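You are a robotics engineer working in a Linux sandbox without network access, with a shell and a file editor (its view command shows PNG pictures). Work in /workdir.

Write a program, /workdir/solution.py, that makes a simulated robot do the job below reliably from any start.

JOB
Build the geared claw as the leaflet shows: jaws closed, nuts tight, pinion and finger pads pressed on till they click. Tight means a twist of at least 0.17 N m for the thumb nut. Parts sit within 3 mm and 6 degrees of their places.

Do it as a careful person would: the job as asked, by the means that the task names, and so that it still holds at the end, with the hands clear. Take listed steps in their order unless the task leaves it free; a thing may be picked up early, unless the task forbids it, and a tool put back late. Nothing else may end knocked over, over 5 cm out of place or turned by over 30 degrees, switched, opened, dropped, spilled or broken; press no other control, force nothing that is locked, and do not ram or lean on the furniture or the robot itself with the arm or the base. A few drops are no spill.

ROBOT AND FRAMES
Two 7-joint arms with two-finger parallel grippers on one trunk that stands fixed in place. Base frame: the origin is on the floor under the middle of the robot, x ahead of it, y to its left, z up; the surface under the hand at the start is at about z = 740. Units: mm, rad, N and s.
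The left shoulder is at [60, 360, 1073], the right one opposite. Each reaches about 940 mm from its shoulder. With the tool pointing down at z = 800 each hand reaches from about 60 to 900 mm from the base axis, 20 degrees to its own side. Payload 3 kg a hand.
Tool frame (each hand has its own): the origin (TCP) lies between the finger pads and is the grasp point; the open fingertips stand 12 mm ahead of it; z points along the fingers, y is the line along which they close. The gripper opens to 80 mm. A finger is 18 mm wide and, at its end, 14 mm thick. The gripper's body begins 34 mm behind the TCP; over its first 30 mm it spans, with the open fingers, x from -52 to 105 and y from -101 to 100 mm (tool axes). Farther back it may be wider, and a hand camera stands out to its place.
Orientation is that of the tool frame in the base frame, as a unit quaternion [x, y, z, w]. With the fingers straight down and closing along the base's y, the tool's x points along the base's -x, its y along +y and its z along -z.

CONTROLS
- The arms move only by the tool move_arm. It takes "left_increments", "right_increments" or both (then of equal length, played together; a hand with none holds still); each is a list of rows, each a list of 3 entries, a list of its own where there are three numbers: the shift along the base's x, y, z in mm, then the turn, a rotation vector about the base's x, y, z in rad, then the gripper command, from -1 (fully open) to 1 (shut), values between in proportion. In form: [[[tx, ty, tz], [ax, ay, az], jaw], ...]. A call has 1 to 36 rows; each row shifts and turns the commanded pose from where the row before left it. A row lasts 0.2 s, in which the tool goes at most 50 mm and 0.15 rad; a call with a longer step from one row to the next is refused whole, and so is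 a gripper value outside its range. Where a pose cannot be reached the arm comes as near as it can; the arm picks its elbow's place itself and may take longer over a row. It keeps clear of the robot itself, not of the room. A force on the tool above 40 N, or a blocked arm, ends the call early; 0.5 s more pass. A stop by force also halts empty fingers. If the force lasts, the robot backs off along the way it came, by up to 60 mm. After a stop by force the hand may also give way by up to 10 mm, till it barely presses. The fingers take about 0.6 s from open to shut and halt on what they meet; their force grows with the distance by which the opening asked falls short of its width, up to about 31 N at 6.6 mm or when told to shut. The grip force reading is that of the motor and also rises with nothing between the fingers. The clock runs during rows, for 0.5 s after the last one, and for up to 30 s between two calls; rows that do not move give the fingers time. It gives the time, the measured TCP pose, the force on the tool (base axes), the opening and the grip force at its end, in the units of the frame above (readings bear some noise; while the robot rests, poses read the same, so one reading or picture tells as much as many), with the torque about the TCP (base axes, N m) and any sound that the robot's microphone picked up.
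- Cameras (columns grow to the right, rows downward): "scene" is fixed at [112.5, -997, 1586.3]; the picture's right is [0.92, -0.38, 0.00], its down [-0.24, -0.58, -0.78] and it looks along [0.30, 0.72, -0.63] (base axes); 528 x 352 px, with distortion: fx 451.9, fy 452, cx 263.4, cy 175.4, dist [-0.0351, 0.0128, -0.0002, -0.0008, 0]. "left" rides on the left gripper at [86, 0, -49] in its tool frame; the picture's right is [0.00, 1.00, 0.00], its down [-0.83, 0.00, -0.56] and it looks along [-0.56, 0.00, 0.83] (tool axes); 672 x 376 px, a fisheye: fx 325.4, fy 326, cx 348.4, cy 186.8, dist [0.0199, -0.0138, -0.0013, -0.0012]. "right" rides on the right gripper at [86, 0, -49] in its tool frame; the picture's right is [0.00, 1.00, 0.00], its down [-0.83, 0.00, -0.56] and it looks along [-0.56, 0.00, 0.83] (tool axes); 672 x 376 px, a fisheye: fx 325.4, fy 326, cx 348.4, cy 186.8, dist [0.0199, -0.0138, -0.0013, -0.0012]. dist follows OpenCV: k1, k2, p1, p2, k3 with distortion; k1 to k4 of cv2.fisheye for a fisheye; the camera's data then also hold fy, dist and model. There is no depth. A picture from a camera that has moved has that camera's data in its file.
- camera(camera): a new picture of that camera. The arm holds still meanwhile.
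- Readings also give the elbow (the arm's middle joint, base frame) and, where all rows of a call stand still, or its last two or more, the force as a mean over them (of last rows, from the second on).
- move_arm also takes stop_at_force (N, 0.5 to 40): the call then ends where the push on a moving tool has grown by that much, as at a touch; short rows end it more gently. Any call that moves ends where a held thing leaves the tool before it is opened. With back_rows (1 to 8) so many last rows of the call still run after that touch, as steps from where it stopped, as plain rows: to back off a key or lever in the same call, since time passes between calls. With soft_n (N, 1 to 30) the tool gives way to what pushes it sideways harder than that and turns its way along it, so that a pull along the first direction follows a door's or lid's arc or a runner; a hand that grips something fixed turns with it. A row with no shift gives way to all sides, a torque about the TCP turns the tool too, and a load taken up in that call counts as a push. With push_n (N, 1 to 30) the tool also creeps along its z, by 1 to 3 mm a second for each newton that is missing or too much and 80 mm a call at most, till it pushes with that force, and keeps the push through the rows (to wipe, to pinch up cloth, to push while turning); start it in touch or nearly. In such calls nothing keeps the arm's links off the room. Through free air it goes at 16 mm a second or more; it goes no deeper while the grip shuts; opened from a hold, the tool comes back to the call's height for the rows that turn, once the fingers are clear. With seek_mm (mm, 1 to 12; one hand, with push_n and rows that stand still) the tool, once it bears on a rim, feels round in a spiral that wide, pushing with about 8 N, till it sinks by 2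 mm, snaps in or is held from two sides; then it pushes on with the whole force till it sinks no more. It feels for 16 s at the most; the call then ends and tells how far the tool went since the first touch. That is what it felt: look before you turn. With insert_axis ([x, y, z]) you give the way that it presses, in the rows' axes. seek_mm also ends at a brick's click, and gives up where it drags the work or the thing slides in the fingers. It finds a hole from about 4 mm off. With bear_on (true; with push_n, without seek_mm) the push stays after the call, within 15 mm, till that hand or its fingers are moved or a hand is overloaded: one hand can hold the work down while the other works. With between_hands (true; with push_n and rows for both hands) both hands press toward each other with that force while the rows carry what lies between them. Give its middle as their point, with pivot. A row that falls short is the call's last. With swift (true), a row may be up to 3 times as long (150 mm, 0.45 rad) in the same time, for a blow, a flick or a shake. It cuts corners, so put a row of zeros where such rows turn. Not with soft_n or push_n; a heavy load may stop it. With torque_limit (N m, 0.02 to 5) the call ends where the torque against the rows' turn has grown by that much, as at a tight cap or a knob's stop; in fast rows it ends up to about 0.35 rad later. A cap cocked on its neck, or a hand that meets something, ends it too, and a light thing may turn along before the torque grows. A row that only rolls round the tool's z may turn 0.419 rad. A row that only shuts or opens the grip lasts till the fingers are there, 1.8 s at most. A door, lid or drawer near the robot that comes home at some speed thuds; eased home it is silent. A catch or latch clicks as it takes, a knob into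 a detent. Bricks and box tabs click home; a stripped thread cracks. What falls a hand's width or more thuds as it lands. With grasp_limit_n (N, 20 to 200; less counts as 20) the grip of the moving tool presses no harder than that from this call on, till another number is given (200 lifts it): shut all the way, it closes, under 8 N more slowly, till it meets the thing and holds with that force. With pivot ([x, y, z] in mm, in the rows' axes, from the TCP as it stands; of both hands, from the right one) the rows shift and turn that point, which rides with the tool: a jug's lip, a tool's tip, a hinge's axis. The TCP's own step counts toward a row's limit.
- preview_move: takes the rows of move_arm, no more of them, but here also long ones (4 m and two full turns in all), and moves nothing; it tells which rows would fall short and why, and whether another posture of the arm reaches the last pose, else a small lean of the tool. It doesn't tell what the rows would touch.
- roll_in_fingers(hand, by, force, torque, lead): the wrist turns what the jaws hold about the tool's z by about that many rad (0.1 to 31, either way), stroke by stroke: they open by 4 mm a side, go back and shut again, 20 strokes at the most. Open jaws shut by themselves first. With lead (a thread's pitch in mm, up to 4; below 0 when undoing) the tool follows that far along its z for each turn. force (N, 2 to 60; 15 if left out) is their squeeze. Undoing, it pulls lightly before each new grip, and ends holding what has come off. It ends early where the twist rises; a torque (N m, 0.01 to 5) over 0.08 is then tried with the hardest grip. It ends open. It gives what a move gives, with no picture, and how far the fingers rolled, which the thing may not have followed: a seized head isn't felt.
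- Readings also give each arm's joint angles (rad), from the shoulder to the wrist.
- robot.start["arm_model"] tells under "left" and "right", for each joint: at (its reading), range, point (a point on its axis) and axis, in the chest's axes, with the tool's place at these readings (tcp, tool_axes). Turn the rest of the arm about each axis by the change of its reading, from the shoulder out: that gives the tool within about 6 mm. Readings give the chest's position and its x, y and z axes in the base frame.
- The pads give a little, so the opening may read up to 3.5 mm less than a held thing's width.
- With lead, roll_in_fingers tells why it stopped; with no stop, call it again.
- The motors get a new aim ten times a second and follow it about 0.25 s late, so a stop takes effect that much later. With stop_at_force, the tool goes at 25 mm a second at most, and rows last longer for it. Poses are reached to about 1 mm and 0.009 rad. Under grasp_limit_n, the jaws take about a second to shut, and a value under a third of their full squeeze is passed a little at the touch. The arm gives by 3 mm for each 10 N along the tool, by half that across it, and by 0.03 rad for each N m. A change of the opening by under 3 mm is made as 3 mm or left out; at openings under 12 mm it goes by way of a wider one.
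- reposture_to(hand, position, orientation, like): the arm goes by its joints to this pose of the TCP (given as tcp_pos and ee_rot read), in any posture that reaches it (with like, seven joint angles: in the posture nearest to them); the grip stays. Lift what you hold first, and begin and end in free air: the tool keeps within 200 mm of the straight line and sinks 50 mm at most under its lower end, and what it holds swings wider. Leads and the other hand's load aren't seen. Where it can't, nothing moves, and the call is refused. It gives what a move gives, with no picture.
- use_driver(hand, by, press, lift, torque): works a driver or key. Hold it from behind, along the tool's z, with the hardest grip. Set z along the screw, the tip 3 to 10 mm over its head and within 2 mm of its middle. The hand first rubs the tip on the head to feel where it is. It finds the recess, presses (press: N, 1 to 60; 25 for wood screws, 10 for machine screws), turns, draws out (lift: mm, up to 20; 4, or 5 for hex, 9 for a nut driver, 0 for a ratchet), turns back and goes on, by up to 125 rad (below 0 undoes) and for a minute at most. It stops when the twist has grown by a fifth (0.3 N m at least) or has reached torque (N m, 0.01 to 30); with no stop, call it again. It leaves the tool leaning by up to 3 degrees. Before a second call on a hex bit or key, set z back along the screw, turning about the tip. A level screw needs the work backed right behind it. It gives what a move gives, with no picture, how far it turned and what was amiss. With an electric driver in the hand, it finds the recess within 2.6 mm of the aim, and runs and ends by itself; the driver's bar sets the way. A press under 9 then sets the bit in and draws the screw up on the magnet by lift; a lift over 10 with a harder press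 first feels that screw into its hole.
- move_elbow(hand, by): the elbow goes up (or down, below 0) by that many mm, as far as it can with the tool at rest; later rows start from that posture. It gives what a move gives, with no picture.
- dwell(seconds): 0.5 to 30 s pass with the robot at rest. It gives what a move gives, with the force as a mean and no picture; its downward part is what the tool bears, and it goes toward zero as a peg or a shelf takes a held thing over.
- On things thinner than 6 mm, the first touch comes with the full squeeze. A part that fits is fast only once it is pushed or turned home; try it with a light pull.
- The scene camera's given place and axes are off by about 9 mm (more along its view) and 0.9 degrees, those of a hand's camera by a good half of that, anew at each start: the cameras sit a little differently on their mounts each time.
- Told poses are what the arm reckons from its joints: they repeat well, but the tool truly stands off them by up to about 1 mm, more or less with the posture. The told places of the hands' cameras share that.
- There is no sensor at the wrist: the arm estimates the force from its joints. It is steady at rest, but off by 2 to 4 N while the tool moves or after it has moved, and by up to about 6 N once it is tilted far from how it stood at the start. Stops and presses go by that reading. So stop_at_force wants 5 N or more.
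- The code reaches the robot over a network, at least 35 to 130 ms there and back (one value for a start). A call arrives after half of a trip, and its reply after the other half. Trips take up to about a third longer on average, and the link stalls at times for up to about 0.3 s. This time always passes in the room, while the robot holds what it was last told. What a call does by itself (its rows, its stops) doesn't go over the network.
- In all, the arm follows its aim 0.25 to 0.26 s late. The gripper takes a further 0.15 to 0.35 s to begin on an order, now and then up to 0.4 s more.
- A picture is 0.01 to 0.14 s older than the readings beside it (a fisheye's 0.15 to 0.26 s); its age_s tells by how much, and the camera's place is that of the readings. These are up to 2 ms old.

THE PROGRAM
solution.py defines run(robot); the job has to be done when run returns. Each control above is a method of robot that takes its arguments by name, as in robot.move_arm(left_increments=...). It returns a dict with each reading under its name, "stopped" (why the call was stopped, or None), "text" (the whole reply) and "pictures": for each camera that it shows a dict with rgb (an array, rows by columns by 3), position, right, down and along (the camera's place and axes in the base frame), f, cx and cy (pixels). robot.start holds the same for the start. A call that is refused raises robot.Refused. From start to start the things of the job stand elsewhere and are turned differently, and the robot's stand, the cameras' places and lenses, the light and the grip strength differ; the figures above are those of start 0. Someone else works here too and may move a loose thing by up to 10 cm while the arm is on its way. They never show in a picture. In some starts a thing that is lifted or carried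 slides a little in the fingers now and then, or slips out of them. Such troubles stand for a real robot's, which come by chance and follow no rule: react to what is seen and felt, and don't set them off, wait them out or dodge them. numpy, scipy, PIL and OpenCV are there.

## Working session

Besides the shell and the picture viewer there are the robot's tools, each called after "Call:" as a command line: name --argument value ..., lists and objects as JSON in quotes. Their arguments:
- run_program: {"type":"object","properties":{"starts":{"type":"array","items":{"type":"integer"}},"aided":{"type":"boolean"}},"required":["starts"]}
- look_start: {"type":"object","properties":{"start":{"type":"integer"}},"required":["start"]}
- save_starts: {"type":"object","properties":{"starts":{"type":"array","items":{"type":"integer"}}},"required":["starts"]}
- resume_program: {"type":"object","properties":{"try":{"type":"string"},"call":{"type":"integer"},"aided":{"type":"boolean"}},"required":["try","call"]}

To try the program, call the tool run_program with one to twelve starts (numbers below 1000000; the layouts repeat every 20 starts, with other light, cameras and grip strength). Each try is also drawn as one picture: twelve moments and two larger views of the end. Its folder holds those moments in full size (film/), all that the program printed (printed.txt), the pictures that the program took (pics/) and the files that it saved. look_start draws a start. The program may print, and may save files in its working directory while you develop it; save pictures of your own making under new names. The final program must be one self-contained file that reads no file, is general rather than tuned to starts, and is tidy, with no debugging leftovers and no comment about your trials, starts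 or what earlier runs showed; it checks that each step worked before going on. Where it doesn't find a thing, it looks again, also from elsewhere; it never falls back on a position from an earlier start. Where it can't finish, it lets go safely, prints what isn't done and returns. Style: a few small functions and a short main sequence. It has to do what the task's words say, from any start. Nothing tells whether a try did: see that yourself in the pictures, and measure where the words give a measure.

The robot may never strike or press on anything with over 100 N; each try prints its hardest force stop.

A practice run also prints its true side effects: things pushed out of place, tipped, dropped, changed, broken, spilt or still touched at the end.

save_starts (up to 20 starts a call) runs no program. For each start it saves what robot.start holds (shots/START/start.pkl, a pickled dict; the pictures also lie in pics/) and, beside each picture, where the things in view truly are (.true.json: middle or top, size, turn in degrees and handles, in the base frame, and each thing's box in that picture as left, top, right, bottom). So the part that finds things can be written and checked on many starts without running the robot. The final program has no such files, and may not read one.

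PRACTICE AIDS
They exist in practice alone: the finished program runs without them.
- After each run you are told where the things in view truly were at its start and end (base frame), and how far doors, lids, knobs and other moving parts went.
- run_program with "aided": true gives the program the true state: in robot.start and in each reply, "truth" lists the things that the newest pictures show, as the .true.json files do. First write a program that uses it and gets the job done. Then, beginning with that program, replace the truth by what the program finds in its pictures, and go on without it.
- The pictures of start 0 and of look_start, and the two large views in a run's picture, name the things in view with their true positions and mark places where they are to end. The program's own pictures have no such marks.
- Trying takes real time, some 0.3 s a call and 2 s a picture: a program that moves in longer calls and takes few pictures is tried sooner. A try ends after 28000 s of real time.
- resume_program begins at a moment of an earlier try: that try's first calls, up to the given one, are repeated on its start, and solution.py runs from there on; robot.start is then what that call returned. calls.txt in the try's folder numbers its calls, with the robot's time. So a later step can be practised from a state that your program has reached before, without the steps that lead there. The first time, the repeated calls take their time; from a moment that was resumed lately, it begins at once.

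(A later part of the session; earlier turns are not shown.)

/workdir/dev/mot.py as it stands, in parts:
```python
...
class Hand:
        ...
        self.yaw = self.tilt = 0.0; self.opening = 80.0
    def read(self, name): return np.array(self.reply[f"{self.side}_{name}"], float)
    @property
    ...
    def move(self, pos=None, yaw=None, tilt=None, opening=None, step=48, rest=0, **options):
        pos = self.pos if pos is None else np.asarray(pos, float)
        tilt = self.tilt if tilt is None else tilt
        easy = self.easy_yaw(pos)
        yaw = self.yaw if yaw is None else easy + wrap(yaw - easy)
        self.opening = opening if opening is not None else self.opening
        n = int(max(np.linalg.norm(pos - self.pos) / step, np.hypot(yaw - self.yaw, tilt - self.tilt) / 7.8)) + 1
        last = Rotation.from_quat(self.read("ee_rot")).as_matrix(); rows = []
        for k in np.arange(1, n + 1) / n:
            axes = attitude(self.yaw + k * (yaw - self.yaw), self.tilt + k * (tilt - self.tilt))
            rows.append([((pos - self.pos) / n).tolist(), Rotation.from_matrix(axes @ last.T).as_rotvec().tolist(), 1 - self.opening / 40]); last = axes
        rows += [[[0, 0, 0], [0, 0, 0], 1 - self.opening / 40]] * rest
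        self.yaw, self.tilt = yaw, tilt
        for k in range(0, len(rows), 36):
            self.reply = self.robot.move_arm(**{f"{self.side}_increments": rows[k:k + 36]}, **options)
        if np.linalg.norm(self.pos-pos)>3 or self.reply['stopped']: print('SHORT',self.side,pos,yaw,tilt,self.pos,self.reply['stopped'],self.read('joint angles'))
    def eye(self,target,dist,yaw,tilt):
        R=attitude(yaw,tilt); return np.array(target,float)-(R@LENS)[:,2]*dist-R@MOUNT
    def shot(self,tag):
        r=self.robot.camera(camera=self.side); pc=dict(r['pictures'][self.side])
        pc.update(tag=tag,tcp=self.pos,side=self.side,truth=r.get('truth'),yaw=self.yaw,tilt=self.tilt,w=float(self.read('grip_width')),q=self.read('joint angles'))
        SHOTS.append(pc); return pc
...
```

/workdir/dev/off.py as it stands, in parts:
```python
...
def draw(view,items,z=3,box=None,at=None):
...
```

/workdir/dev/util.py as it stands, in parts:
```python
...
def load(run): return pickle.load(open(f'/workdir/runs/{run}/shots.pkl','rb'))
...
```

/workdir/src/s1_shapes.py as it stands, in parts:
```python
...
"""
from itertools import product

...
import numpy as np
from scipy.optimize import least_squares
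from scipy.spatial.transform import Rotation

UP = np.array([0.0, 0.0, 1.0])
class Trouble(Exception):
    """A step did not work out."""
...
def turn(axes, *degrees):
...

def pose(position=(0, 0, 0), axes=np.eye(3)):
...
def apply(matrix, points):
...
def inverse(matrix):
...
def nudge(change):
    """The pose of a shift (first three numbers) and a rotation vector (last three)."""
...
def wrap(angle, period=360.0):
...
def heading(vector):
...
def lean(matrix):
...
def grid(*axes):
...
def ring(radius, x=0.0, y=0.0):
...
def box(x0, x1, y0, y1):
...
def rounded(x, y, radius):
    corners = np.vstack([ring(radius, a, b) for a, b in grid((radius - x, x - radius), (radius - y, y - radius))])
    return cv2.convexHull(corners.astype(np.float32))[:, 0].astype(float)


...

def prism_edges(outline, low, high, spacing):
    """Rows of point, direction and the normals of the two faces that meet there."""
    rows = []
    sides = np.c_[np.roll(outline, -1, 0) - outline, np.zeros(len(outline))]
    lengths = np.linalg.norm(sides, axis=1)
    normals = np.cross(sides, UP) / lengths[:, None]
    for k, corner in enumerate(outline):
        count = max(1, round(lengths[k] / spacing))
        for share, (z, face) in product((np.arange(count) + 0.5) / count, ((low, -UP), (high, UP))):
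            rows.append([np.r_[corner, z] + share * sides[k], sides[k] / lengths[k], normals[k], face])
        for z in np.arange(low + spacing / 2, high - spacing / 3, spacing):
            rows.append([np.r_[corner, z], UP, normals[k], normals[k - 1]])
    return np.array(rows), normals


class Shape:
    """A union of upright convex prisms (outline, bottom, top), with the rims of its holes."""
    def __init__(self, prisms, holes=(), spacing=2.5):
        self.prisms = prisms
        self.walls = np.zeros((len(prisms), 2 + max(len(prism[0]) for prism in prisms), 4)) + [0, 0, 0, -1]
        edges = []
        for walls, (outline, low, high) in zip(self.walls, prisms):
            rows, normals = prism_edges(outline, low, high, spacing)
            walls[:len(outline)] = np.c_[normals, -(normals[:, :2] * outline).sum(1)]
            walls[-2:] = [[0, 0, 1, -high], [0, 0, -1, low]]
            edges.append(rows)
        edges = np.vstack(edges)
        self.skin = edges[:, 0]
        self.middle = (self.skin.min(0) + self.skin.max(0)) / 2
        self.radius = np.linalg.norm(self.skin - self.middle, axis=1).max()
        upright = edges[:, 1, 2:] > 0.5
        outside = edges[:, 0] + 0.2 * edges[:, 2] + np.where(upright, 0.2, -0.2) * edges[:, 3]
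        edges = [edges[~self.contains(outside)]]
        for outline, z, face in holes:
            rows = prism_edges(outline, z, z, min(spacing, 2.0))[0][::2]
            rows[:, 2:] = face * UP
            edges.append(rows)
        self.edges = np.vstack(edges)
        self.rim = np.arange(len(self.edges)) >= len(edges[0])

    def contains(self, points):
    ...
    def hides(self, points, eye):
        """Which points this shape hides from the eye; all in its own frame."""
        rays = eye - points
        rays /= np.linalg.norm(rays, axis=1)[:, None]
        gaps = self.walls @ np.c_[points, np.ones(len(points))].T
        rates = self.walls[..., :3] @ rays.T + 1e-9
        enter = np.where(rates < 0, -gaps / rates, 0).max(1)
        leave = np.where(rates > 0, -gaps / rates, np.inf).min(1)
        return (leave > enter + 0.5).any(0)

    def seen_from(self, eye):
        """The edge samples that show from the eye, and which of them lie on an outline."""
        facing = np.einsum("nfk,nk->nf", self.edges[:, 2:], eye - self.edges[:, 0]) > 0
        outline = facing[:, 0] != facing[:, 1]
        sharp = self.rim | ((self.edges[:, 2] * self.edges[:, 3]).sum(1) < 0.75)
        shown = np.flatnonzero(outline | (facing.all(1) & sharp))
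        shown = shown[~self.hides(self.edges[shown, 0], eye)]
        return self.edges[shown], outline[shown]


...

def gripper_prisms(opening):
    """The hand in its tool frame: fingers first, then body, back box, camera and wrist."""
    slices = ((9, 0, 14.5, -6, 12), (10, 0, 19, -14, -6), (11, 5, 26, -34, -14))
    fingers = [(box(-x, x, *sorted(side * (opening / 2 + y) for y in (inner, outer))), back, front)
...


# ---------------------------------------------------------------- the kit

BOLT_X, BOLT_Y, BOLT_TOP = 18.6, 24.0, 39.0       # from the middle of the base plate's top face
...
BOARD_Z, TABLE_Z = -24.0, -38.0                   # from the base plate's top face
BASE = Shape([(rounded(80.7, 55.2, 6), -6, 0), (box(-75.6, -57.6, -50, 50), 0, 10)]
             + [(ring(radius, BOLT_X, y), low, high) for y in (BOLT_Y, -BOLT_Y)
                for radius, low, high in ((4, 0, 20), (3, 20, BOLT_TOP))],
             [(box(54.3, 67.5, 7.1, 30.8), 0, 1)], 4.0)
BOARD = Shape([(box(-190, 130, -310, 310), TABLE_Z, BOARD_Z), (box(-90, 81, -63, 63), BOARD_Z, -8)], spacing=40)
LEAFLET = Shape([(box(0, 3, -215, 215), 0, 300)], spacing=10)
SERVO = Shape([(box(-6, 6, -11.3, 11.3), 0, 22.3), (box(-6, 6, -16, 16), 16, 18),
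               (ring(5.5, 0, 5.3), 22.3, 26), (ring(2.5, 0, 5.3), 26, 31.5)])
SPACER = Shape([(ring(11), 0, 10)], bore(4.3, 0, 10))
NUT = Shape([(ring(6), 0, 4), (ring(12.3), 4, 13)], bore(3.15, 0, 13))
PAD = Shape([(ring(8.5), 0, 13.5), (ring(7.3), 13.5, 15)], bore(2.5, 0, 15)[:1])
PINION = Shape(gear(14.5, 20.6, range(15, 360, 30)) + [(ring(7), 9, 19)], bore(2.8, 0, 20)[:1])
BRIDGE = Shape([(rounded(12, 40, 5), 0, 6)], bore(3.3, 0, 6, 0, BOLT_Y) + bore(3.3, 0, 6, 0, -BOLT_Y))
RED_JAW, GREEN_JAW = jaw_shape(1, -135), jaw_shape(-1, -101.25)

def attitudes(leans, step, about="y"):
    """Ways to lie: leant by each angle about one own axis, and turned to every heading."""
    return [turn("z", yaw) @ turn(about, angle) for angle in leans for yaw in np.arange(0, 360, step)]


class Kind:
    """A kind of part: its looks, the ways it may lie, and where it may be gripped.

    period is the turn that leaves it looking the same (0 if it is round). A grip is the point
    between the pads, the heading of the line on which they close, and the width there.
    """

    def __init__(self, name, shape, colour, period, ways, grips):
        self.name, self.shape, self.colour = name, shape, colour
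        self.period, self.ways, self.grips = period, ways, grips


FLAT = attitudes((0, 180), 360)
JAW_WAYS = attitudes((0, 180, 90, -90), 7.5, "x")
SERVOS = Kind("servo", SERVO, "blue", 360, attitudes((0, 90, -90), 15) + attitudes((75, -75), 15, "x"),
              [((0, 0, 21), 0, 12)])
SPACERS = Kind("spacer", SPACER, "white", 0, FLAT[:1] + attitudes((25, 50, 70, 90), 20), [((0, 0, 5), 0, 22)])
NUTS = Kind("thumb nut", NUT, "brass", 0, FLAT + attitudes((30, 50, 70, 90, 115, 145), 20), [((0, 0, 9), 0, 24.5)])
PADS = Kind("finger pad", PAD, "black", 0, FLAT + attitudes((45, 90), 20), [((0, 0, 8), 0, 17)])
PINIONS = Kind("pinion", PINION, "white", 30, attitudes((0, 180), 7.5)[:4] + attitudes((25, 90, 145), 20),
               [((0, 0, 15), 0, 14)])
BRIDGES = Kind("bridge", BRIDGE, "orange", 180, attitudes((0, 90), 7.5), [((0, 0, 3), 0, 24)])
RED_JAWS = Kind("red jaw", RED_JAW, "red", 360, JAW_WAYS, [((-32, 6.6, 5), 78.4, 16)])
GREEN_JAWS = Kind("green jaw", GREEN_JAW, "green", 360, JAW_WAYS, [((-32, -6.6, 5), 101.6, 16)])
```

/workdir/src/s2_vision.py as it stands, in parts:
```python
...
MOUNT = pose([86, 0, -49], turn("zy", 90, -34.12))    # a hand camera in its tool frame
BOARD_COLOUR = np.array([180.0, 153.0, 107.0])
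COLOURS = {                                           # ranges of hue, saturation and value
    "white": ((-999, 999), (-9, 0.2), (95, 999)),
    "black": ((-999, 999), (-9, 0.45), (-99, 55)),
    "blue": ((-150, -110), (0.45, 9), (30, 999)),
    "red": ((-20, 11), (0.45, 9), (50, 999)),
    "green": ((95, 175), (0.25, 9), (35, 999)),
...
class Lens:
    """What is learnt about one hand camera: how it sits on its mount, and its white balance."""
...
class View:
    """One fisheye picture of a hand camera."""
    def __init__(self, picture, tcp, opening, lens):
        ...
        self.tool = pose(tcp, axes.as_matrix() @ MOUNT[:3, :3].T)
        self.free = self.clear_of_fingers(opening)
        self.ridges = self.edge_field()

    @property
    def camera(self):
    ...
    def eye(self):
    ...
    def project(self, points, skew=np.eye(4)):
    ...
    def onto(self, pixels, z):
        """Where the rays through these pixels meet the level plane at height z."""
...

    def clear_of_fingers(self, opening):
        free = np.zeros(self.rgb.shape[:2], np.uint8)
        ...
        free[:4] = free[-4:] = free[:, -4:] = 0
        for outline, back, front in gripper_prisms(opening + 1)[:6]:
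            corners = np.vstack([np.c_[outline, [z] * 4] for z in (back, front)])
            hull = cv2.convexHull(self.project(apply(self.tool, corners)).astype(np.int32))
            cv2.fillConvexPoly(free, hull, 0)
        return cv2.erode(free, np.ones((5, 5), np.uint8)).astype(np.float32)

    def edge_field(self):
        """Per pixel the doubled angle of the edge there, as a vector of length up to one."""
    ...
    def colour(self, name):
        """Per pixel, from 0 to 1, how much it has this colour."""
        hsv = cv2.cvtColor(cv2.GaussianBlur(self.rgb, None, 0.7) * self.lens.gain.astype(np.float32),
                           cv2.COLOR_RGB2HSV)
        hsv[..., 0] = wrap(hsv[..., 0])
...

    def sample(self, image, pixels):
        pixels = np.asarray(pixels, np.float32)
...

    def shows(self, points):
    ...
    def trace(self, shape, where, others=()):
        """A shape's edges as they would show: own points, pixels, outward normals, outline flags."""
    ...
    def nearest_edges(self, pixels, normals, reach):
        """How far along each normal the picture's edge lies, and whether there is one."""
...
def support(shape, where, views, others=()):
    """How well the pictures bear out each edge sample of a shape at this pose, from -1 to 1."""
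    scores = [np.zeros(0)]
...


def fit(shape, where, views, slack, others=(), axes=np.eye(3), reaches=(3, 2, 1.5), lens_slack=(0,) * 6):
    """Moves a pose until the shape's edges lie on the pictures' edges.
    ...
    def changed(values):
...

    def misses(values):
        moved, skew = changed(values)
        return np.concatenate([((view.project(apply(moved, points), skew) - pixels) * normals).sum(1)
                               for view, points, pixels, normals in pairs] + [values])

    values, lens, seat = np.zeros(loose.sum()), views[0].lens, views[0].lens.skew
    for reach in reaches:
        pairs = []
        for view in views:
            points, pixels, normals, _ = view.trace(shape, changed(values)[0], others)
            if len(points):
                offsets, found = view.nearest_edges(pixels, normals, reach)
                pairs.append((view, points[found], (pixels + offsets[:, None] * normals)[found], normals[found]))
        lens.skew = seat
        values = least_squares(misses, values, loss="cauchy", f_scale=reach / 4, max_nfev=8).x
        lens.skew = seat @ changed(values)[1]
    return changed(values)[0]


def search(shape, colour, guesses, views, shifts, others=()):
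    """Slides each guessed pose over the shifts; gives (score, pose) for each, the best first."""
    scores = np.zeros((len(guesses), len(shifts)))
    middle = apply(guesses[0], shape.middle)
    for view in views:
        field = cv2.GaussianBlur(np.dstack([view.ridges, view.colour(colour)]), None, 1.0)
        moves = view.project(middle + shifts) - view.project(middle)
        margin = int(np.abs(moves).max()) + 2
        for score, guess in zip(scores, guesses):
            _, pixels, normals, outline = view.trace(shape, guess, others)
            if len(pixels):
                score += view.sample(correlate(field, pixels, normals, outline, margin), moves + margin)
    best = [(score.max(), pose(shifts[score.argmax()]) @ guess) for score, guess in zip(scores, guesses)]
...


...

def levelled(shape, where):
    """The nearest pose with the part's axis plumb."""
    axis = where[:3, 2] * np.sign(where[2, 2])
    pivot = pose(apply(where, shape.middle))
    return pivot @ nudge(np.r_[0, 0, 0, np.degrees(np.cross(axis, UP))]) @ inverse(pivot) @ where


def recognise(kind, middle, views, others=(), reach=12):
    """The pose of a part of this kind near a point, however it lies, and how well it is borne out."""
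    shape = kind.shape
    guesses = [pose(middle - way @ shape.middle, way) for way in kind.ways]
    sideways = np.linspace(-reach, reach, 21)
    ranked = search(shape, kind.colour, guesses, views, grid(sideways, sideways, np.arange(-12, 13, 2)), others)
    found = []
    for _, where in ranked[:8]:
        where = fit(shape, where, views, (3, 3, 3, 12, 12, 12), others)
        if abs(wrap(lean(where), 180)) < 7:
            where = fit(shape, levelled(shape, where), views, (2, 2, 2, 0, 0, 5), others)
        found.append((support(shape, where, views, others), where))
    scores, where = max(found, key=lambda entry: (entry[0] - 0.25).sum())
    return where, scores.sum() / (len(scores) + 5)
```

```bash
cd /workdir/src; python3 - <<'E'
s=open('s1_shapes.py').read()
s=s.replace("(ring(6), 0, 4), (ring(12.3)","(ring(7), 0, 4), (ring(12.3)")
s=s.replace("""        edges = np.vstack(edges)
        self.skin = edges[:, 0]
""","""        self.corners = [corners(*prism) for prism in prisms]
        self.centres = np.array([points.mean(0) for points in self.corners])
        self.radii = np.array([np.linalg.norm(points - points.mean(0), axis=1).max() for points in self.corners])
        edges = np.vstack(edges)
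        self.skin = edges[:, 0]
""")
a=s.index("        rays = eye - points"); b=s.index("    def seen_from")
s=s[:a]+'''        rays = eye - points
        rays /= np.linalg.norm(rays, axis=1)[:, None]
        off_line = np.linalg.norm(np.cross(rays[:, None], self.centres - eye), axis=2)
        ray, prism = np.nonzero(off_line < self.radii)
        walls = self.walls[prism]
        gaps = np.einsum("nwk,nk->nw", walls[..., :3], points[ray]) + walls[..., 3]
        rates = np.einsum("nwk,nk->nw", walls[..., :3], rays[ray]) + 1e-9
        enter = np.where(rates < 0, -gaps / rates, 0).max(1)
        leave = np.where(rates > 0, -gaps / rates, np.inf).min(1)
        return np.isin(np.arange(len(points)), ray[leave > enter + 0.5])

'''+s[b:]
s=s.replace('''def prism_edges(''','''def corners(outline, low, high):
    return np.vstack([np.c_[outline, np.full(len(outline), z)] for z in (low, high)])


def prism_edges(''')
s=s.replace("""    corners = np.vstack([ring(radius, a, b) for a, b in grid((radius - x, x - radius), (radius - y, y - radius))])
    return cv2.convexHull(corners.astype(np.float32))[:, 0].astype(float)""","""    rings = np.vstack([ring(radius, a, b) for a, b in grid((radius - x, x - radius), (radius - y, y - radius))])
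    return cv2.convexHull(rings.astype(np.float32))[:, 0].astype(float)""")
a=s.index("def gripper_prisms"); b=s.index("# ---------------------------------------------------------------- the kit")
s=s[:a]+'''def finger_boxes(opening):
    """The fingers in the tool frame, as ranges of x, y and z."""
    slices = ((9, 0, 14.5, -6, 12), (10, 0, 19, -14, -6), (11, 5, 26, -34, -14))
    return [((-x, x), sorted(side * (opening / 2 + y) for y in (inner, outer)), (back, front))
            for side in (1, -1) for x, inner, outer, back, front in slices]


def box_surfaces(boxes, spacing):
    points = [grid(*(np.linspace(a, b, int((b - a) / spacing) + 2) for a, b in ranges)) for ranges in boxes]
    return np.vstack([block[((block == block.min(0)) | (block == block.max(0))).any(1)] for block in points])


@lru_cache(None)
def hand_points(opening):
    """Points on the fingers, the gripper's body, its camera and the wrist, in the tool frame."""
    body = [((-26, 26), (-103, 103), (-100, -32)), ((-53, -26), (-20, 20), (-82, -43)),
            ((72, 94), (-17, 17), (-85, -47)), ((26, 108), (-17, 17), (-98, -64))]
    wrist = [((-66, 66), (-100, 100), (-170, -100)), ((-60, 60), (-60, 60), (-270, -170))]
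    return np.vstack([box_surfaces(finger_boxes(opening), 4), box_surfaces(body, 8), box_surfaces(wrist, 30)])


'''+s[b:]
s=s.replace("from itertools import product","from functools import lru_cache\nfrom itertools import product")
a=s.index("BOARD = Shape"); b=s.index("LEAFLET = ")
s=s[:a]+'''RAILS = [box(-28, 86, y - 3, y + 3) for y in (-198, -182, 182, 198)] + [
    box(-139, -91, y - 3, y + 3) for y in (-234, -206)]
BOARD = Shape([(box(-190, 130, -310, 310), TABLE_Z, BOARD_Z), (box(-79, 79, -54, 54), BOARD_Z, -6)]
              + [(rail, BOARD_Z, BOARD_Z + 8) for rail in RAILS + [box(-91, 82, -65, 65)]], spacing=40)
'''+s[b:]
a=s.index("def attitudes")
s=s[:a]+'''def attitudes(leans, step, about="y"):
    """Ways to lie, in groups: leant by one angle about an own axis, and turned to every heading."""
    return [[turn("z", yaw) @ turn(about, angle) for yaw in np.arange(0, 360, step)] for angle in leans]


@dataclass(eq=False)
class Kind:
    name: str
    count: int
    shape: Shape
    colour: str
    period: float          # the turn about z that leaves it the same; 0 if it is round
    two_faced: bool        # whether either face may be up
    ways: list             # groups of attitudes in which it may lie, the usual one first
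    grips: list            # point between the pads, heading of the tool, width there


ROUND_WAYS = attitudes((0, 180), 360) + attitudes((30, 50, 70, 90, 115, 145), 20)
JAW_WAYS = attitudes((0, 180, 90, -90), 7.5, "x")
SERVOS = Kind("servo", 1, SERVO, "blue", 360, False, attitudes((0, 90, -90), 15) + attitudes((75, -75), 15, "x"),
              [((0, 0, 23), 90, 12), ((0, 0, 6), 0, 22.6)])
SPACERS = Kind("spacer", 2, SPACER, "white", 0, True, ROUND_WAYS[:1] + ROUND_WAYS[2:6], [((0, 0, 5), 0, 22)])
NUTS = Kind("thumb nut", 2, NUT, "brass", 0, False, ROUND_WAYS, [((0, 0, 8.5), 0, 24.5)])
PADS = Kind("finger pad", 2, PAD, "black", 0, False, ROUND_WAYS[:2] + attitudes((45, 90), 20), [((0, 0, 7), 0, 17)])
PINIONS = Kind("pinion", 1, PINION, "white", 30, False,
               [attitudes((0,), 7.5)[0][:4]] + attitudes((25, 90, 145, 180), 20), [((0, 0, 15), 0, 14)])
BRIDGES = Kind("bridge", 1, BRIDGE, "orange", 180, True, attitudes((0, 90), 7.5), [((0, 0, 3), 90, 24)])
RED_JAWS = Kind("red jaw", 1, RED_JAW, "red", 360, False, JAW_WAYS, [((-32, 6.6, 4.5), -11.6, 16)])
GREEN_JAWS = Kind("green jaw", 1, GREEN_JAW, "green", 360, False, JAW_WAYS, [((-32, -6.6, 4.5), 11.6, 16)])
KINDS = (RED_JAWS, GREEN_JAWS, SERVOS, PINIONS, BRIDGES, NUTS, SPACERS, PADS)
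'''
s=s.replace("from functools import","from dataclasses import dataclass\nfrom functools import")
open('s1_shapes.py','w').write(s)

s=open('s2_vision.py').read()
s=s.replace('''        for outline, back, front in gripper_prisms(opening + 1)[:6]:
            corners = np.vstack([np.c_[outline, [z] * 4] for z in (back, front)])
            hull = cv2.convexHull(self.project(apply(self.tool, corners)).astype(np.int32))
            cv2.fillConvexPoly(free, hull, 0)''','''        for ranges in finger_boxes(opening + 1):
            hull = cv2.convexHull(self.project(apply(self.tool, grid(*ranges))).astype(np.int32))
            cv2.fillConvexPoly(free, hull, 0)''')
s=s.replace('''        self.free = self.clear_of_fingers(opening)
        self.ridges = self.edge_field()
''','''        self.opening = opening
        self.prepare()

    def prepare(self):
        """Works out what depends on the lens; to be repeated when that is known better."""
        self.free = self.clear_of_fingers()
        self.ridges = self.edge_field()
        balanced = cv2.GaussianBlur(self.rgb, None, 0.7) * self.lens.gain.astype(np.float32)
        self.hsv = cv2.cvtColor(balanced, cv2.COLOR_RGB2HSV)
        self.hsv[..., 0] = wrap(self.hsv[..., 0])
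        self.colours = {}
''').replace("def clear_of_fingers(self, opening)","def clear_of_fingers(self)").replace("finger_boxes(opening + 1)","finger_boxes(self.opening + 1)")
a=s.index("        hsv = cv2.cvtColor(cv2.GaussianBlur"); b=s.index("    def sample(")
s=s[:a]+'''        if name not in self.colours:
            low, high = np.array(COLOURS[name], np.float32).T
            inside = np.minimum(self.hsv - low, high - self.hsv) / np.float32([4, 0.1, 20])
            self.colours[name] = np.clip(inside.min(2) + 0.5, 0, 1) * self.free
        return self.colours[name]

'''+s[b:]
a=s.index("def levelled")
s=s[:a]+'''def levelled(shape, where):
    """The nearest pose with the part's axis plumb."""
    axis = where[:3, 2] * np.sign(where[2, 2])
    pivot = pose(apply(where, shape.middle))
    return pivot @ nudge(np.r_[0, 0, 0, np.degrees(np.cross(axis, UP))]) @ inverse(pivot) @ where


def plainest(kind, where):
    """Of the poses that look alike, the one with its top up and, if round, its y level."""
    pivot = pose(kind.shape.middle)
    if kind.two_faced and where[2, 2] < 0:
        where = where @ pivot @ pose(axes=turn("y", 180)) @ inverse(pivot)
    if not kind.period:
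        spin = heading(where[2, :2]) if abs(where[2, 2]) < 0.999 else -heading(where[:, 0]) * where[2, 2]
        where = where @ pose(axes=turn("z", spin))
    return where


def match(shape, where, views, others=()):
    scores = support(shape, where, views, others)
    return scores.sum() / (len(scores) + 5)


def sunk(shape, where, others):
    """The share of a shape that would lie inside the other things."""
    points = apply(where, shape.middle + 0.9 * (shape.skin - shape.middle)) + 1.5 * UP
    return sum(other.contains(apply(inverse(at), points)).mean() for other, at in others)


def recognise(kind, middle, views, others, reach=12):
    """The pose of a part of this kind near a point, however it lies, and how well it matches."""
    shape, found = kind.shape, []
    sideways = np.linspace(-reach, reach, 21)
    shifts = grid(sideways, sideways, np.arange(-12, 13, 2))
    for group in kind.ways:
        guesses = [pose(middle - way @ shape.middle, way) for way in group]
        for _, where in search(shape, kind.colour, guesses, views, shifts, others)[:2]:
            where = fit(shape, where, views, (3, 3, 3, 12, 12, 12), others)
            if abs(wrap(lean(where), 180)) < 7:
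                where = fit(shape, levelled(shape, where), views, (2, 2, 2, 0, 0, 5), others)
            scores = support(shape, where, views, others) - 2 * sunk(shape, where, others)
            found.append(((scores - 0.3).sum(), scores.sum() / (len(scores) + 5), where))
        _, quality, where = max(found, key=lambda entry: entry[0])
        if len(found) > 1 and quality > (0.55 if kind.period else 0.68) and abs(where[2, 2]) > 0.999:
            break
    return plainest(kind, where), quality


def blobs(view, kind, z):
    """Where patches of a kind's colour and of about its size lie on the plane at height z."""
    mask = cv2.morphologyEx((view.colour(kind.colour) > 0.5).astype(np.uint8), cv2.MORPH_OPEN, np.ones((3, 3)))
    for contour in cv2.findContours(mask, cv2.RETR_LIST, cv2.CHAIN_APPROX_NONE)[0]:
        outline = view.onto(contour[:, 0], z)[:, :2].astype(np.float32)
        centre, sides, _ = cv2.minAreaRect(outline)
        if 0.5 < max(sides) / kind.shape.radius < 3.2 and cv2.contourArea(contour, True) < 0:
            yield np.r_[centre, z]


def vote(views, marks, places, yaws):
    """The pose among the places and yaws at which marks (colour, points, weight) agree best."""
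    best = -np.inf, None
    for yaw in yaws:
        scores = np.zeros(len(places))
        for view, (colour, points, weight) in product(views, marks):
            pixels = view.project(places[:, None] + points @ turn("z", yaw).T)
            scores += weight * view.sample(view.colour(colour), pixels).mean(1)
        if scores.max() > best[0]:
            best = scores.max(), pose(places[scores.argmax()], turn("z", yaw))
    return best[1]
'''
open('s2_vision.py','w').write(s)
E
cat > s3_motion.py <<'E'


# ---------------------------------------------------------------- moving

DOWN = turn("y", 180)


def attitude(yaw, tilt=0.0, roll=0.0):
    """Fingers down, turned by yaw; a positive tilt raises the camera's side."""
    return turn("ZYX", yaw, tilt, roll) @ DOWN


def angles_of(tool):
    (xx, _, _), (yx, _, _), (zx, zy, zz) = tool[:3, :3] @ DOWN.T
    return np.degrees([np.arctan2(yx, xx), -np.arcsin(np.clip(zx, -1, 1)), np.arctan2(zy, zz)])


def raised(where, by):
    return pose(by * UP) @ where


class Hand:
    def __init__(self, robot, side):
        self.robot, self.side, self.reply = robot, side, robot.start
        self.sign = 1 if side == "left" else -1
        self.shoulder = np.array([60.0, 360.0 * self.sign, 1073.0])
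        self.home = pose([420, 540 * self.sign, 1080], DOWN)
        self.lens, self.opening = Lens(), 80.0

    def read(self, name):
        return np.array(self.reply[f"{self.side}_{name}"], float)

    @property
    def tool(self):
        return pose(self.read("tcp_pos"), Rotation.from_quat(self.read("ee_rot")).as_matrix())

    @property
    def width(self):
        return float(self.read("grip_width"))

    def easy_yaw(self, tool):
        """The yaw that puts the last joint in the middle of its range."""
        return heading(tool[:3, 3] - self.shoulder) - 45 * self.sign

    def strain(self, tool):
        """How hard a pose is for the arm by reach, wrist turn and wrist bend; beyond 1 it is too hard."""
        axis = tool[:3, 2]
        flange = tool[:3, 3] - 207 * axis - self.shoulder
        across = flange - (flange @ axis) * axis
        wrist = flange - 88 * across / np.linalg.norm(across)
        reach, out = np.linalg.norm(wrist), np.hypot(*wrist[:2])
        bend = np.arccos(np.clip((reach ** 2 + 393 ** 2 - 327 ** 2) / (2 * 393 * reach), -1, 1))
        forearm = np.arctan2(wrist[2], out) - bend + 0.21
        straightness = np.degrees(forearm - np.arctan2(axis[2], axis[:2] @ wrist[:2] / out))
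        twist = abs(wrap(angles_of(tool)[0] - self.easy_yaw(tool)))
        return max(abs(reach - 470) / 238, twist / 145, (50 - straightness) / 45)

    def path(self, goals, step=48.0, swing=7.5):
        """Poses from here through the goals, turning the way that the wrist allows."""
        poses = [self.tool]
        near = self.easy_yaw(self.tool) + self.sign * (np.degrees(self.read("joint angles")[6]) + 45)
        last = angles_of(self.tool)
        last[0] = near + wrap(last[0] - near)
        for goal in goals:
            start, angles = poses[-1][:3, 3], angles_of(goal)
            near = last[0] if abs(wrap(angles[0] - last[0])) < 10 else self.easy_yaw(goal)
            angles[0] = near + wrap(angles[0] - near)
            count = max(np.linalg.norm(goal[:3, 3] - start) / step, np.abs(angles - last).sum() / swing)
            for share in np.linspace(0, 1, int(count) + 2)[1:]:
                poses.append(pose(start + share * (goal[:3, 3] - start), attitude(*last + share * (angles - last))))
            last = angles
        return poses

    def rows(self, poses):
        turns = (Rotation.from_matrix(b[:3, :3] @ a[:3, :3].T).as_rotvec() for a, b in zip(poses, poses[1:]))
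        return [[(b - a)[:3, 3].tolist(), spin.tolist(), 1 - self.opening / 40]
                for a, b, spin in zip(poses, poses[1:], turns)]

    def play(self, poses, **options):
        """Runs through the poses; gives the reason if the arm stopped early."""
        rows = self.rows(poses)
        for first in range(0, len(rows), 36):
            self.reply = self.robot.move_arm(**{f"{self.side}_increments": rows[first:first + 36]}, **options)
            if self.reply["stopped"]:
                break
        return self.reply["stopped"]

    def move(self, *goals, step=48.0):
        poses = self.path(goals, step)
        stopped = self.play(poses + poses[-1:] * 2)
        if stopped or np.linalg.norm((self.tool - goals[-1])[:3, 3]) > 6:
            raise Trouble(f"the {self.side} hand did not get through ({stopped or 'out of reach'})")

    def reaches(self, *goals):
        rows = self.rows(self.path(goals, 150, 30))
        return "short" not in self.robot.preview_move(**{f"{self.side}_increments": rows[:36]})["text"]

    def lower(self, goal, step=3.0):
        """Feels its way down to the goal; gives the height that is left."""
        for _ in range(3):
            before = self.tool[2, 3]
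            if not self.play(self.path([goal], step), stop_at_force=7) or before - self.tool[2, 3] < 1.5:
                break
        return self.tool[2, 3] - goal[2, 3]

    def stay(self, rows, **options):
        self.play([self.tool] * (rows + 1), **options)

    def grip(self, opening):
        self.opening = float(opening)
        self.stay(4)

    def look(self):
        picture = self.robot.camera(camera=self.side)["pictures"][self.side]
        return View(picture, self.read("tcp_pos"), self.width, self.lens)

    def contorted(self):
        return np.abs(self.read("joint angles")[[2, 4]]).max() > 1.1

    def straighten(self):
        self.reply = self.robot.reposture_to(hand=self.side, position=self.home[:3, 3].tolist(),
                                             orientation=[0, 1, 0, 0], like=[0, 0, 0, 2.2, 0, 1, 0])


class Relief:
    """The height of everything on the table, each thing widened by a margin."""

    ORIGIN = np.array([-200.0, -900.0])

    def __init__(self, solids, floor, margin):
        slabs = [apply(where, corners(outline, z, min(z + 10, high))) for shape, where in solids
                 for outline, low, high in shape.prisms for z in np.arange(low, high, 10)]
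        heights = np.full((1800, 1500), floor, np.float32)
        for slab in sorted(slabs, key=lambda slab: slab[:, 2].max()):
            hull = cv2.convexHull(np.round(slab[:, :2] - self.ORIGIN).astype(np.int32))
            cv2.fillConvexPoly(heights, hull, float(slab[:, 2].max()))
        self.heights = cv2.dilate(heights, cv2.getStructuringElement(cv2.MORPH_ELLIPSE, (2 * margin + 1,) * 2))

    def at(self, points):
        columns, rows = np.round(points[..., :2] - self.ORIGIN).astype(int).T
        return self.heights[rows.clip(0, 1799), columns.clip(0, 1499)]

    def clears(self, tool, opening):
        points = apply(tool, hand_points(round(opening)))
        return (points[:, 2] - self.at(points)).min() > 0.6
E
cat > s4_bench.py <<'E'


# ---------------------------------------------------------------- the bench

@dataclass(eq=False)
class Part:
    kind: Kind
    where: np.ndarray
    mounted: bool = False

    @property
    def middle(self):
        return apply(self.where, self.kind.shape.middle)


class Bench:
    """The two hands, and what is known of the things in front of them."""

    def __init__(self, robot):
        self.hands = [Hand(robot, side) for side in ("right", "left")]
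        self.base = self.leaflet = None
        self.parts = []

    def level(self, z):
        return self.base[2, 3] + z

    def solids(self, without=None):
        fixed = [(BOARD, self.base), (BASE, self.base), (LEAFLET, pose([-6, 0, 0]) @ self.leaflet)]
        return fixed + [(part.kind.shape, part.where) for part in self.parts if part is not without]

    def around(self, point, without=None):
        """The things that could hide something at this point."""
        return [(shape, where) for shape, where in self.solids(without)
                if np.linalg.norm(apply(where, shape.middle) - point) < shape.radius + 80 and shape is not LEAFLET]

    def relief(self, margin, without=None):
        return Relief(self.solids(without), self.level(TABLE_Z), margin)

    def over(self, tool):
        """The pose above this one from which the hand and its load pass over everything."""
        return raised(tool, max(0, self.level(BOLT_TOP + 48) - tool[2, 3]))

    def route(self, hand, start, goal):
        """Up, across and down; the wrist turns with the fingers plumb and away from the leaflet."""
        relief, ends = self.relief(8), [self.over(start), self.over(goal)]
        for back in (0, 50, 100, 150):
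            middle = [pose(end[:3, 3] - [back, 0, 0], attitude(angles_of(end)[0])) for end in ends]
            way = [ends[0], *middle, ends[1]]
            swept = (pose(a[:3, 3] + share * (b - a)[:3, 3], attitude(yaw)) for a, b in [middle]
                     for share in (0, 0.5, 1) for yaw in range(0, 360, 45))
            if all(relief.clears(tool, 80) for tool in swept) and hand.strain(middle[1]) < 1.03:
                break
        return way + [goal]

    def park(self, hand):
        if np.linalg.norm((hand.tool - hand.home)[:3, 3]) > 20:
            way = [hand.home] if self.leaflet is None else self.route(hand, hand.tool, hand.home)
            hand.play(hand.path(way))
        if hand.contorted() or np.linalg.norm((hand.tool - hand.home)[:3, 3]) > 20:
            hand.straighten()

    def travel(self, hand, goal):
        for other in self.hands:
            if other is not hand or (hand.contorted() and hand.opening > 0):
                self.park(other)
        hand.move(*self.route(hand, hand.tool, goal))

    def follow_base(self, views, others=()):
        """The base has some play in its holder; what is mounted goes with it."""
        others = [(part.kind.shape, part.where) for part in self.parts] + list(others)
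        before, self.base = self.base, fit(BASE, self.base, views, (1.5, 1.5, 0.5, 0, 0, 1), others, reaches=(5, 3, 2))
        for part in self.parts:
            if part.mounted:
                part.where = self.base @ inverse(before) @ part.where


def aimed(target, distance, yaw, tilt):
    """The tool pose from which the camera looks at the target from that distance."""
    axes = attitude(yaw, tilt)
    return pose(target - axes @ apply(MOUNT, distance * UP), axes)


def find_base(bench):
    """Looks over the table from above until the base shows."""
    strip, plate = grid([-67], range(-40, 41, 16), [10]), grid((-40, 0, 70), (-40, -10, 45), [0])
    beside = np.vstack([strip + [20, 0, -10], strip - [20, 0, 10], plate])
    marks = [("white", strip, 2), ("white", beside, -2), ("orange", plate, 1)]
    places = grid(range(300, 800, 7), range(-400, 400, 7), [740 - TABLE_Z])
    for (x, y), hand in product(((480, 60), (380, 200), (580, 200)), bench.hands):
        for each in bench.hands:
            bench.park(each)
        hand.move(pose([x, y * hand.sign, 1090], attitude(0, 5)))
        views = [hand.look()]
        base = vote(views, marks, places, range(-180, 180, 12))
        base = fit(BASE, base, views, (9, 9, 5, 0, 0, 9), reaches=(8, 6, 4, 3, 2))
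        if match(BASE, base, views) > 0.4:
            bench.base = base
            return find_leaflet(bench, views)
    raise Trouble("the base was not found")


def find_leaflet(bench, views):
    """The leaflet is a wide white sheet that leans back behind the board."""
    leaning, across = pose(axes=turn("y", 27)), range(-195, 196, 39)
    sheet = apply(leaning, grid([0], across, (8, 50)))
    edge = np.vstack([grid([-8], across, [0]), apply(leaning, grid([0], (-222, 222), (10, 40, 70)))])
    marks = [("white", sheet, 1), ("white", edge, -1)]
    start = np.r_[bench.base[:2, 3], bench.level(TABLE_Z)]
    foot = vote(views, marks, start + grid(range(120, 400, 8), range(-200, 201, 20), [0]), range(-30, 31, 3))
    yaws = heading(foot[:, 0]) + np.arange(-3, 3.1, 0.75)
    foot = vote(views, marks, foot[:3, 3] + grid(range(-16, 17, 2), range(-24, 25, 4), [0]), yaws)
    bench.leaflet = fit(LEAFLET, foot @ leaning, views, (4, 8, 0, 0, 1, 1), reaches=(8, 5, 3))


def look_from(bench, hand, stands):
    """A picture from each stand (x and y from the base, distance, yaw, tilt) that the arm can take."""
    views, relief = [], bench.relief(10)
    for x, y, distance, yaw, tilt in stands:
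        target = bench.base[:3, 3] + [x, y * hand.sign, 0]
        for tool in (aimed(target, distance, yaw * hand.sign, tilt - less) for less in (0, 10, 20)):
            if hand.strain(tool) < 1 and relief.clears(raised(tool, -15), 80):
                bench.travel(hand, tool)
                views.append(hand.look())
                break
    return views


NEAR_STANDS = ((0, 0, 215, 0, 0), (0, 0, 200, 0, 28), (0, 0, 190, -90, 28), (0, 0, 200, -90, -20), (0, 0, 190, -150, 0))
WIDE_STANDS = ((90, 30, 250, -90, 0), (70, 190, 300, 0, 0), (-90, 240, 300, 0, 20), (-110, 60, 300, 0, 20))


def calibrate(bench, hand):
    """Learns from views of the base how the hand's camera really sits; gives those views."""
    hand.grip(80)
    views = look_from(bench, hand, NEAR_STANDS + WIDE_STANDS)
    base = fit(BASE, bench.base, views, (9, 9, 5, 0, 0, 3), reaches=(20, 16, 12, 8, 5, 3, 2, 1.5),
               lens_slack=(8, 8, 8, 1.5, 1.5, 1.5))
    wood = apply(base, grid(range(-160, 120, 20), (-280, -260, -140, -120, 120, 140, 260, 280), [BOARD_Z]))
    tones = np.vstack([view.sample(view.rgb, view.project(wood))[view.shows(wood)] for view in views])
    hand.lens.gain = BOARD_COLOUR / np.median(tones, axis=0)
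    for view in views:
        view.prepare()
    if match(BASE, base, views) < 0.55:
        raise Trouble(f"the {hand.side} camera's views of the base do not agree")
    bench.base = base
    return views


def sightings(bench, kind, views):
    """Places where several views show a patch like this kind, the most seen first."""
    points, leaflet = [], inverse(bench.leaflet)
    for view in views:
        for point in blobs(view, kind, bench.level(BOARD_Z + 10)):
            x, y, _ = apply(inverse(bench.base), point)
            printed = LEAFLET.hides(apply(leaflet, [point]), apply(leaflet, view.eye))[0]
            if abs(x) < 330 and abs(y) < 450 and not printed:
                points.append(point)
    points, size = np.reshape(points, (-1, 3)), 8 + 0.4 * kind.shape.radius
    while len(points):
        near = np.linalg.norm(points[:, None] - points, axis=2) < size
        group = near[near.sum(1).argmax()]
        yield np.median(points[group], axis=0)
        points = points[~group]


def best_views(views, point, others, count=3):
    """Those views that show a point from nearest by."""
    shown = [view for view in views if view.shows(point)[0]
             and not any(shape.hides(apply(inverse(at), [point]), apply(inverse(at), view.eye))[0]
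                         for shape, at in others)]
    return sorted(shown, key=lambda view: np.linalg.norm(view.eye - point))[:count]


def survey(bench, views=None):
    """Finds all loose parts anew."""
    if views is None:
        for hand in bench.hands:
            hand.grip(80)
        views = [view for hand in bench.hands for view in look_from(bench, hand, NEAR_STANDS[:1] + WIDE_STANDS)]
    bench.parts = [part for part in bench.parts if part.mounted]
    for kind in KINDS:
        wanted, found = kind.count - sum(part.kind is kind for part in bench.parts), []
        for point in islice(sightings(bench, kind, views), 12):
            if sum(quality > 0.5 for quality, _ in found) >= wanted:
                break
            others = bench.around(point)
            known = bench.parts + [part for quality, part in found if quality > 0.5]
            seen = best_views(views, point + 8 * UP, others, 4)
            if len(seen) > 1 and all(np.linalg.norm(part.middle - point) > 14 for part in known):
                where, quality = recognise(kind, point, seen, others, 8 + 0.2 * kind.shape.radius)
                found.append((quality, Part(kind, where)))
        for quality, part in sorted(found, key=lambda entry: -entry[0])[:wanted]:
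            if quality > 0.2:
                bench.parts.append(part)
E
sed -i 's/^from itertools import product/from itertools import islice, product/' s1_shapes.py
cat > /tmp/a.py <<'E'
exec(open('/workdir/dev/off.py').read())
K={'micro servo':SERVOS,'nylon spacer':SPACERS,'thumb nut':NUTS,'finger pad':PADS,'white pinion':PINIONS,'bridge plate':BRIDGES,'red jaw':RED_JAWS,'green jaw':GREEN_JAWS}
cals=pickle.load(open('dev/cals.pkl','rb'))
class R: start={}
rec=recognise; calls=[]
def recognise(kind,*a):
    r=rec(kind,*a); calls.append((kind.name,r[1],apply(r[0],kind.shape.middle))); return r
for r in sorted(glob.glob('runs/009_*')):
    if r[-2:] not in sys.argv[1:]: continue
    S=load(r[5:]); b=Bench(R); t0=time.time()
    truth={(t['name'],tuple(t['centre'])):t for s in S for t in s['truth']}
    v=[View(S[0],S[0]['tcp'],80,Lens())]
    b.park=lambda h:0; b.hands[0].move=lambda *a:0; b.hands[0].look=lambda:v[0]
    find_base(b); lf=[t for t in truth.values() if 'leaflet' in t['name']]
    print(r[-2:],'base',b.base[:3,3]-cals[r[5:],'right'][1][:3,3],round(heading(b.base[:,0]),1),match(BASE,b.base,v).round(2),'leaf',apply(b.leaflet,[0,0,148])-lf[0]['centre'],round(heading(b.leaflet[:,0])-lf[0]['yaw']-90,1),round(time.time()-t0,1))
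    V=[]
    for h in b.hands:
        if (r[5:],h.side) not in cals: continue
        h.lens.skew,b.base=cals[r[5:],h.side]; views=[View(s,s['tcp'],s['w'],h.lens) for s in S if s['side']==h.side and s['tag'] in('cal','survey')]
        wood = apply(b.base, grid(range(-160, 120, 20), (-280, -260, -140, -120, 120, 140, 260, 280), [BOARD_Z]))
        h.lens.gain=BOARD_COLOUR/np.median(np.vstack([view.sample(view.rgb, view.project(wood))[view.shows(wood)] for view in views]),axis=0)
        for x in views: x.prepare()
        V+=views
    find_leaflet(b,V); print('  leaf',apply(b.leaflet,[0,0,148])-lf[0]['centre'],round(heading(b.leaflet[:,0])-lf[0]['yaw']-90,1),round(lean(b.leaflet),1),round(time.time()-t0,1))
    calls.clear(); survey(b,V); o=''
    for t in truth.values():
        if t['name'] in K:
            P=[p for p in b.parts if p.kind is K[t['name']]]
            if not P: o+=f" MISSING {t['name']}"; continue
            p=min(P,key=lambda p:np.linalg.norm(p.middle-t['centre'])); e=np.linalg.norm(p.middle-t['centre'])
            q=[c[1] for c in calls if np.linalg.norm(c[2]-p.middle)<.01][0]
            o+=f" {p.kind.name[:3]}:{q:.2f}"+(f"!!{e:.0f}mm,t{t['tilt']}>{lean(p.where):.0f}" if e>2.5 or abs(lean(p.where)-t['tilt'])>8 else '')
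    print('  ',o,'| false',[(c[0][:3],round(float(c[1]),2)) for c in calls if all(np.linalg.norm(c[2]-p.middle)>.01 for p in b.parts)],round(time.time()-t0))
E
cd /workdir; export OMP_NUM_THREADS=1 OPENBLAS_NUM_THREADS=1; timeout 500 python3 /tmp/a.py 22 23 24 > /tmp/o1 2>&1 & timeout 500 python3 /tmp/a.py 25 28 29 >/tmp/o2 2>&1; wait; cat /tmp/o1 /tmp/o2
```

```text
22 base [ 1.51  0.92 -4.19] -0.1 0.79 leaf [-22.92   9.18  -5.33] 0.0 2.1
  leaf [-18.7    8.15  -1.39] -1.3 30.1 6.8
    ser:0.57 bri:0.72 red:0.58 spa:0.79 gre:0.62 spa:0.73 pin:0.55 thu:0.42 fin:0.72 thu:0.76 fin:0.73 | false [('pin', -0.01), ('pin', -0.09), ('thu', 0.41), ('fin', -0.86)] 64
23 base [ 2.72  0.1  -3.45] 0.1 0.69 leaf [-20.18  -3.64  -4.32] 0.1 2.3
  leaf [-18.32  -4.79  -1.01] 0.0 31.6 6.7
    ser:0.58 bri:0.70 red:0.62 spa:0.53!!6mm,t0>34 gre:0.61 spa:0.76 pin:0.60 thu:0.67!!62mm,t90>43 fin:0.74 thu:0.67 fin:0.69 | false [('thu', 0.36), ('spa', 0.46), ('spa', 0.47), ('fin', -0.56), ('fin', -0.8)] 87
24 base [ 3.1   3.25 -2.93] 0.2 0.78 leaf [-22.09  10.02  -4.49] 0.3 2.0
  leaf [-19.59   5.85  -1.05] -0.3 30.3 6.1
    ser:0.55 bri:0.70 red:0.63 spa:0.81 gre:0.60 spa:0.82 pin:0.57 thu:0.83 fin:0.75 thu:0.61 fin:0.72 | false [('pin', -0.01), ('pin', 0.16), ('thu', 0.44)] 69
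25 base [ 1.79 -8.69  1.18] -0.2 0.71 leaf [-18.21   1.65   0.01] 0.3 2.2
  leaf [-18.78  11.01  -1.25] -1.3 29.3 6.6
    ser:0.59 bri:0.64 red:0.60 spa:0.58!!7mm,t0>31 gre:0.58 spa:0.58!!65mm,t0>31 pin:0.54 thu:0.71 fin:0.82 thu:0.76 fin:0.75 | false [('spa', -1.05), ('spa', 0.32), ('spa', 0.17)] 65
28 base [-1.54 -1.66 -5.77] -0.7 0.77 leaf [-25.68   3.08  -7.29] -1.0 2.2
  leaf [-18.96   8.16  -1.62] -1.5 29.7 6.2
    ser:0.64 bri:0.70 red:0.62 spa:0.78!!0mm,t180>0 gre:0.63 spa:0.79 pin:0.60 thu:0.80 fin:0.83 thu:0.76 fin:0.77 | false [('spa', 0.42), ('spa', -0.87), ('spa', -0.17), ('spa', 0.34)] 73
Traceback (most recent call last):
  File "/tmp/a.py", line 14, in <module>
    find_base(b); lf=[t for t in truth.values() if 'leaflet' in t['name']]
    ~~~~~~~~~^^^
  File "/workdir/src/s4_bench.py", line 92, in find_base
    hand.move(pose([x, y * hand.sign, 1090], attitude(0, 5)))
    ~~~~~~~~~^^^^^^^^^^^^^^^^^^^^^^^^^^^^^^^^^^^^^^^^^^^^^^^^
  File "/workdir/src/s3_motion.py", line 89, in move
    poses = self.path(goals, step)
  File "/workdir/src/s3_motion.py", line 60, in path
    poses = [self.tool]
             ^^^^^^^^^
  File "/workdir/src/s3_motion.py", line 35, in tool
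    return pose(self.read("tcp_pos"), Rotation.from_quat(self.read("ee_rot")).as_matrix())
                ~~~~~~~~~^^^^^^^^^^^
  File "/workdir/src/s3_motion.py", line 31, in read
    return np.array(self.reply[f"{self.side}_{name}"], float)
                    ~~~~~~~~~~^^^^^^^^^^^^^^^^^^^^^^^
KeyError: 'left_tcp_pos'
```

```bash
cd /workdir/src; python3 - <<'E'
s=open('s2_vision.py').read()
a=s.index("    def misses(values):"); b=s.index("def search(")
s=s[:a]+'''    def misses(values):
        moved, skew = changed(values)
        return np.concatenate([((view.project(apply(moved, points), skew) - pixels) * normals).sum(1)
                               for view, points, pixels, normals in pairs] + [np.zeros(0)])

    values, lens, seat = np.zeros(loose.sum()), views[0].lens, views[0].lens.skew
    for reach in reaches:
        pairs = []
        for view in views:
            points, pixels, normals, _ = view.trace(shape, changed(values)[0], others)
            if len(points):
                offsets, found = view.nearest_edges(pixels, normals, reach)
                pairs.append((view, points[found], (pixels + offsets[:, None] * normals)[found], normals[found]))
        lens.skew = seat
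        values = robust_step(misses, values, reach / 4)
        lens.skew = seat @ changed(values)[1]
    return changed(values)[0]


def robust_step(misses, values, scale):
    """One Gauss-Newton step that discounts misses beyond the scale and keeps the values small."""
    errors, unit = misses(values), np.eye(len(values))
    slopes = np.array([(misses(values + 0.01 * way) - errors) / 0.01 for way in unit])
    step, weights = 0 * values, 1 / (1 + (errors / scale / 3) ** 2)
    for _ in range(8):
        step = -np.linalg.solve(slopes * weights @ slopes.T + 0.5 * unit, slopes * weights @ errors + 0.5 * values)
        weights = 1 / (1 + ((errors + step @ slopes) / scale) ** 2)
    return values + step


'''+s[b:]
s=s.replace('''    """Where patches of a kind's colour and of about its size lie on the plane at height z."""''','''    """Where the rays to patches of a kind's colour and of about its size meet the height z."""''')
open('s2_vision.py','w').write(s)
s=open('s1_shapes.py').read()
s=s.replace("from scipy.optimize import least_squares\n","")
open('s1_shapes.py','w').write(s)
s=open('s4_bench.py').read()
a=s.index("def sightings"); b=s.index("def best_views")
s=s[:a]+'''def sightings(bench, kind, views):
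    """Places where several views show a patch like this kind, the most seen first."""
    eyes, points, leaflet = [], [], inverse(bench.leaflet)
    for view in views:
        for point in blobs(view, kind, bench.level(BOARD_Z + 5)):
            x, y, _ = apply(inverse(bench.base), point)
            printed = LEAFLET.hides(apply(leaflet, [point]), apply(leaflet, view.eye))[0]
            if abs(x) < 330 and abs(y) < 450 and not printed:
                eyes.append(view.eye)
                points.append(point)
    points = np.reshape(points, (-1, 3))
    slopes = points - np.reshape(eyes, (-1, 3))
    levels = points + np.arange(-12, 40, 3)[:, None, None] * slopes / slopes[:, 2:]
    while levels.shape[1]:
        gaps = np.linalg.norm(levels[:, :, None] - levels[:, None], axis=3) / (5 + 0.3 * kind.shape.radius)
        votes = np.exp(-gaps ** 2).sum(2) - 0.01 * np.abs(levels[..., 2] - bench.level(BOARD_Z + 5))
        level, best = np.unravel_index(votes.argmax(), votes.shape)
        yield levels[level, gaps[level, best] < 1].mean(0)
        levels = levels[:, gaps[level, best] > 1.5]


'''+s[b:]
s=s.replace("seen = best_views(views, point + 8 * UP, others, 4)","seen = best_views(views, point + 4 * UP, others, 4)")
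open('s4_bench.py','w').write(s)
E
cd ..; cat > /tmp/b.py <<'E'
exec(open('/workdir/dev/off.py').read())
cals=pickle.load(open('dev/cals.pkl','rb'))
class R: start={}
ims=[]
for r in ('009_start24','009_start30'):
    S=load(r); b=Bench(R); V=[]
    for h in b.hands:
        h.lens.skew,b.base=cals[r,h.side]; V+=[View(s,s['tcp'],s['w'],h.lens) for s in S if s['side']==h.side and s['tag'] in('cal','survey')]
    find_leaflet(b,V); print(b.leaflet[:3,3]-b.base[:3,3],lean(b.leaflet))
    ims+=[draw(V[i],[(LEAFLET,b.leaflet)],1) for i in (0,7,15)]
S=load('009_start29'); v=View(S[0],S[0]['tcp'],80,Lens())
strip, plate = grid([-67], range(-40, 41, 16), [10]), grid((-40, 0, 70), (-40, -10, 45), [0])
beside = np.vstack([strip + [20, 0, -10], strip - [20, 0, 10], plate])
marks = [("white", strip, 2), ("white", beside, -2), ("orange", plate, 1)]
T=vote([v],marks,grid(range(300, 800, 7), range(-400, 400, 7), [740 - TABLE_Z]),range(-180,180,12)); print(T)
ims+=[draw(v,[(BASE,T)],1),np.dstack([v.colour(c)*255 for c in('orange','white','brass')]).astype(np.uint8)]
sheet(ims,2,'v/a.png')
E
python3 /tmp/b.py
```

```text
[203.29 -19.46 -34.24] 29.957249771096375
[172.99 -40.24 -33.63] 30.4129813257952
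[[ -0.5   -0.87   0.   629.  ]
 [  0.87  -0.5    0.   286.  ]
 [  0.     0.     1.   778.  ]
 [  0.     0.     0.     1.  ]]
```

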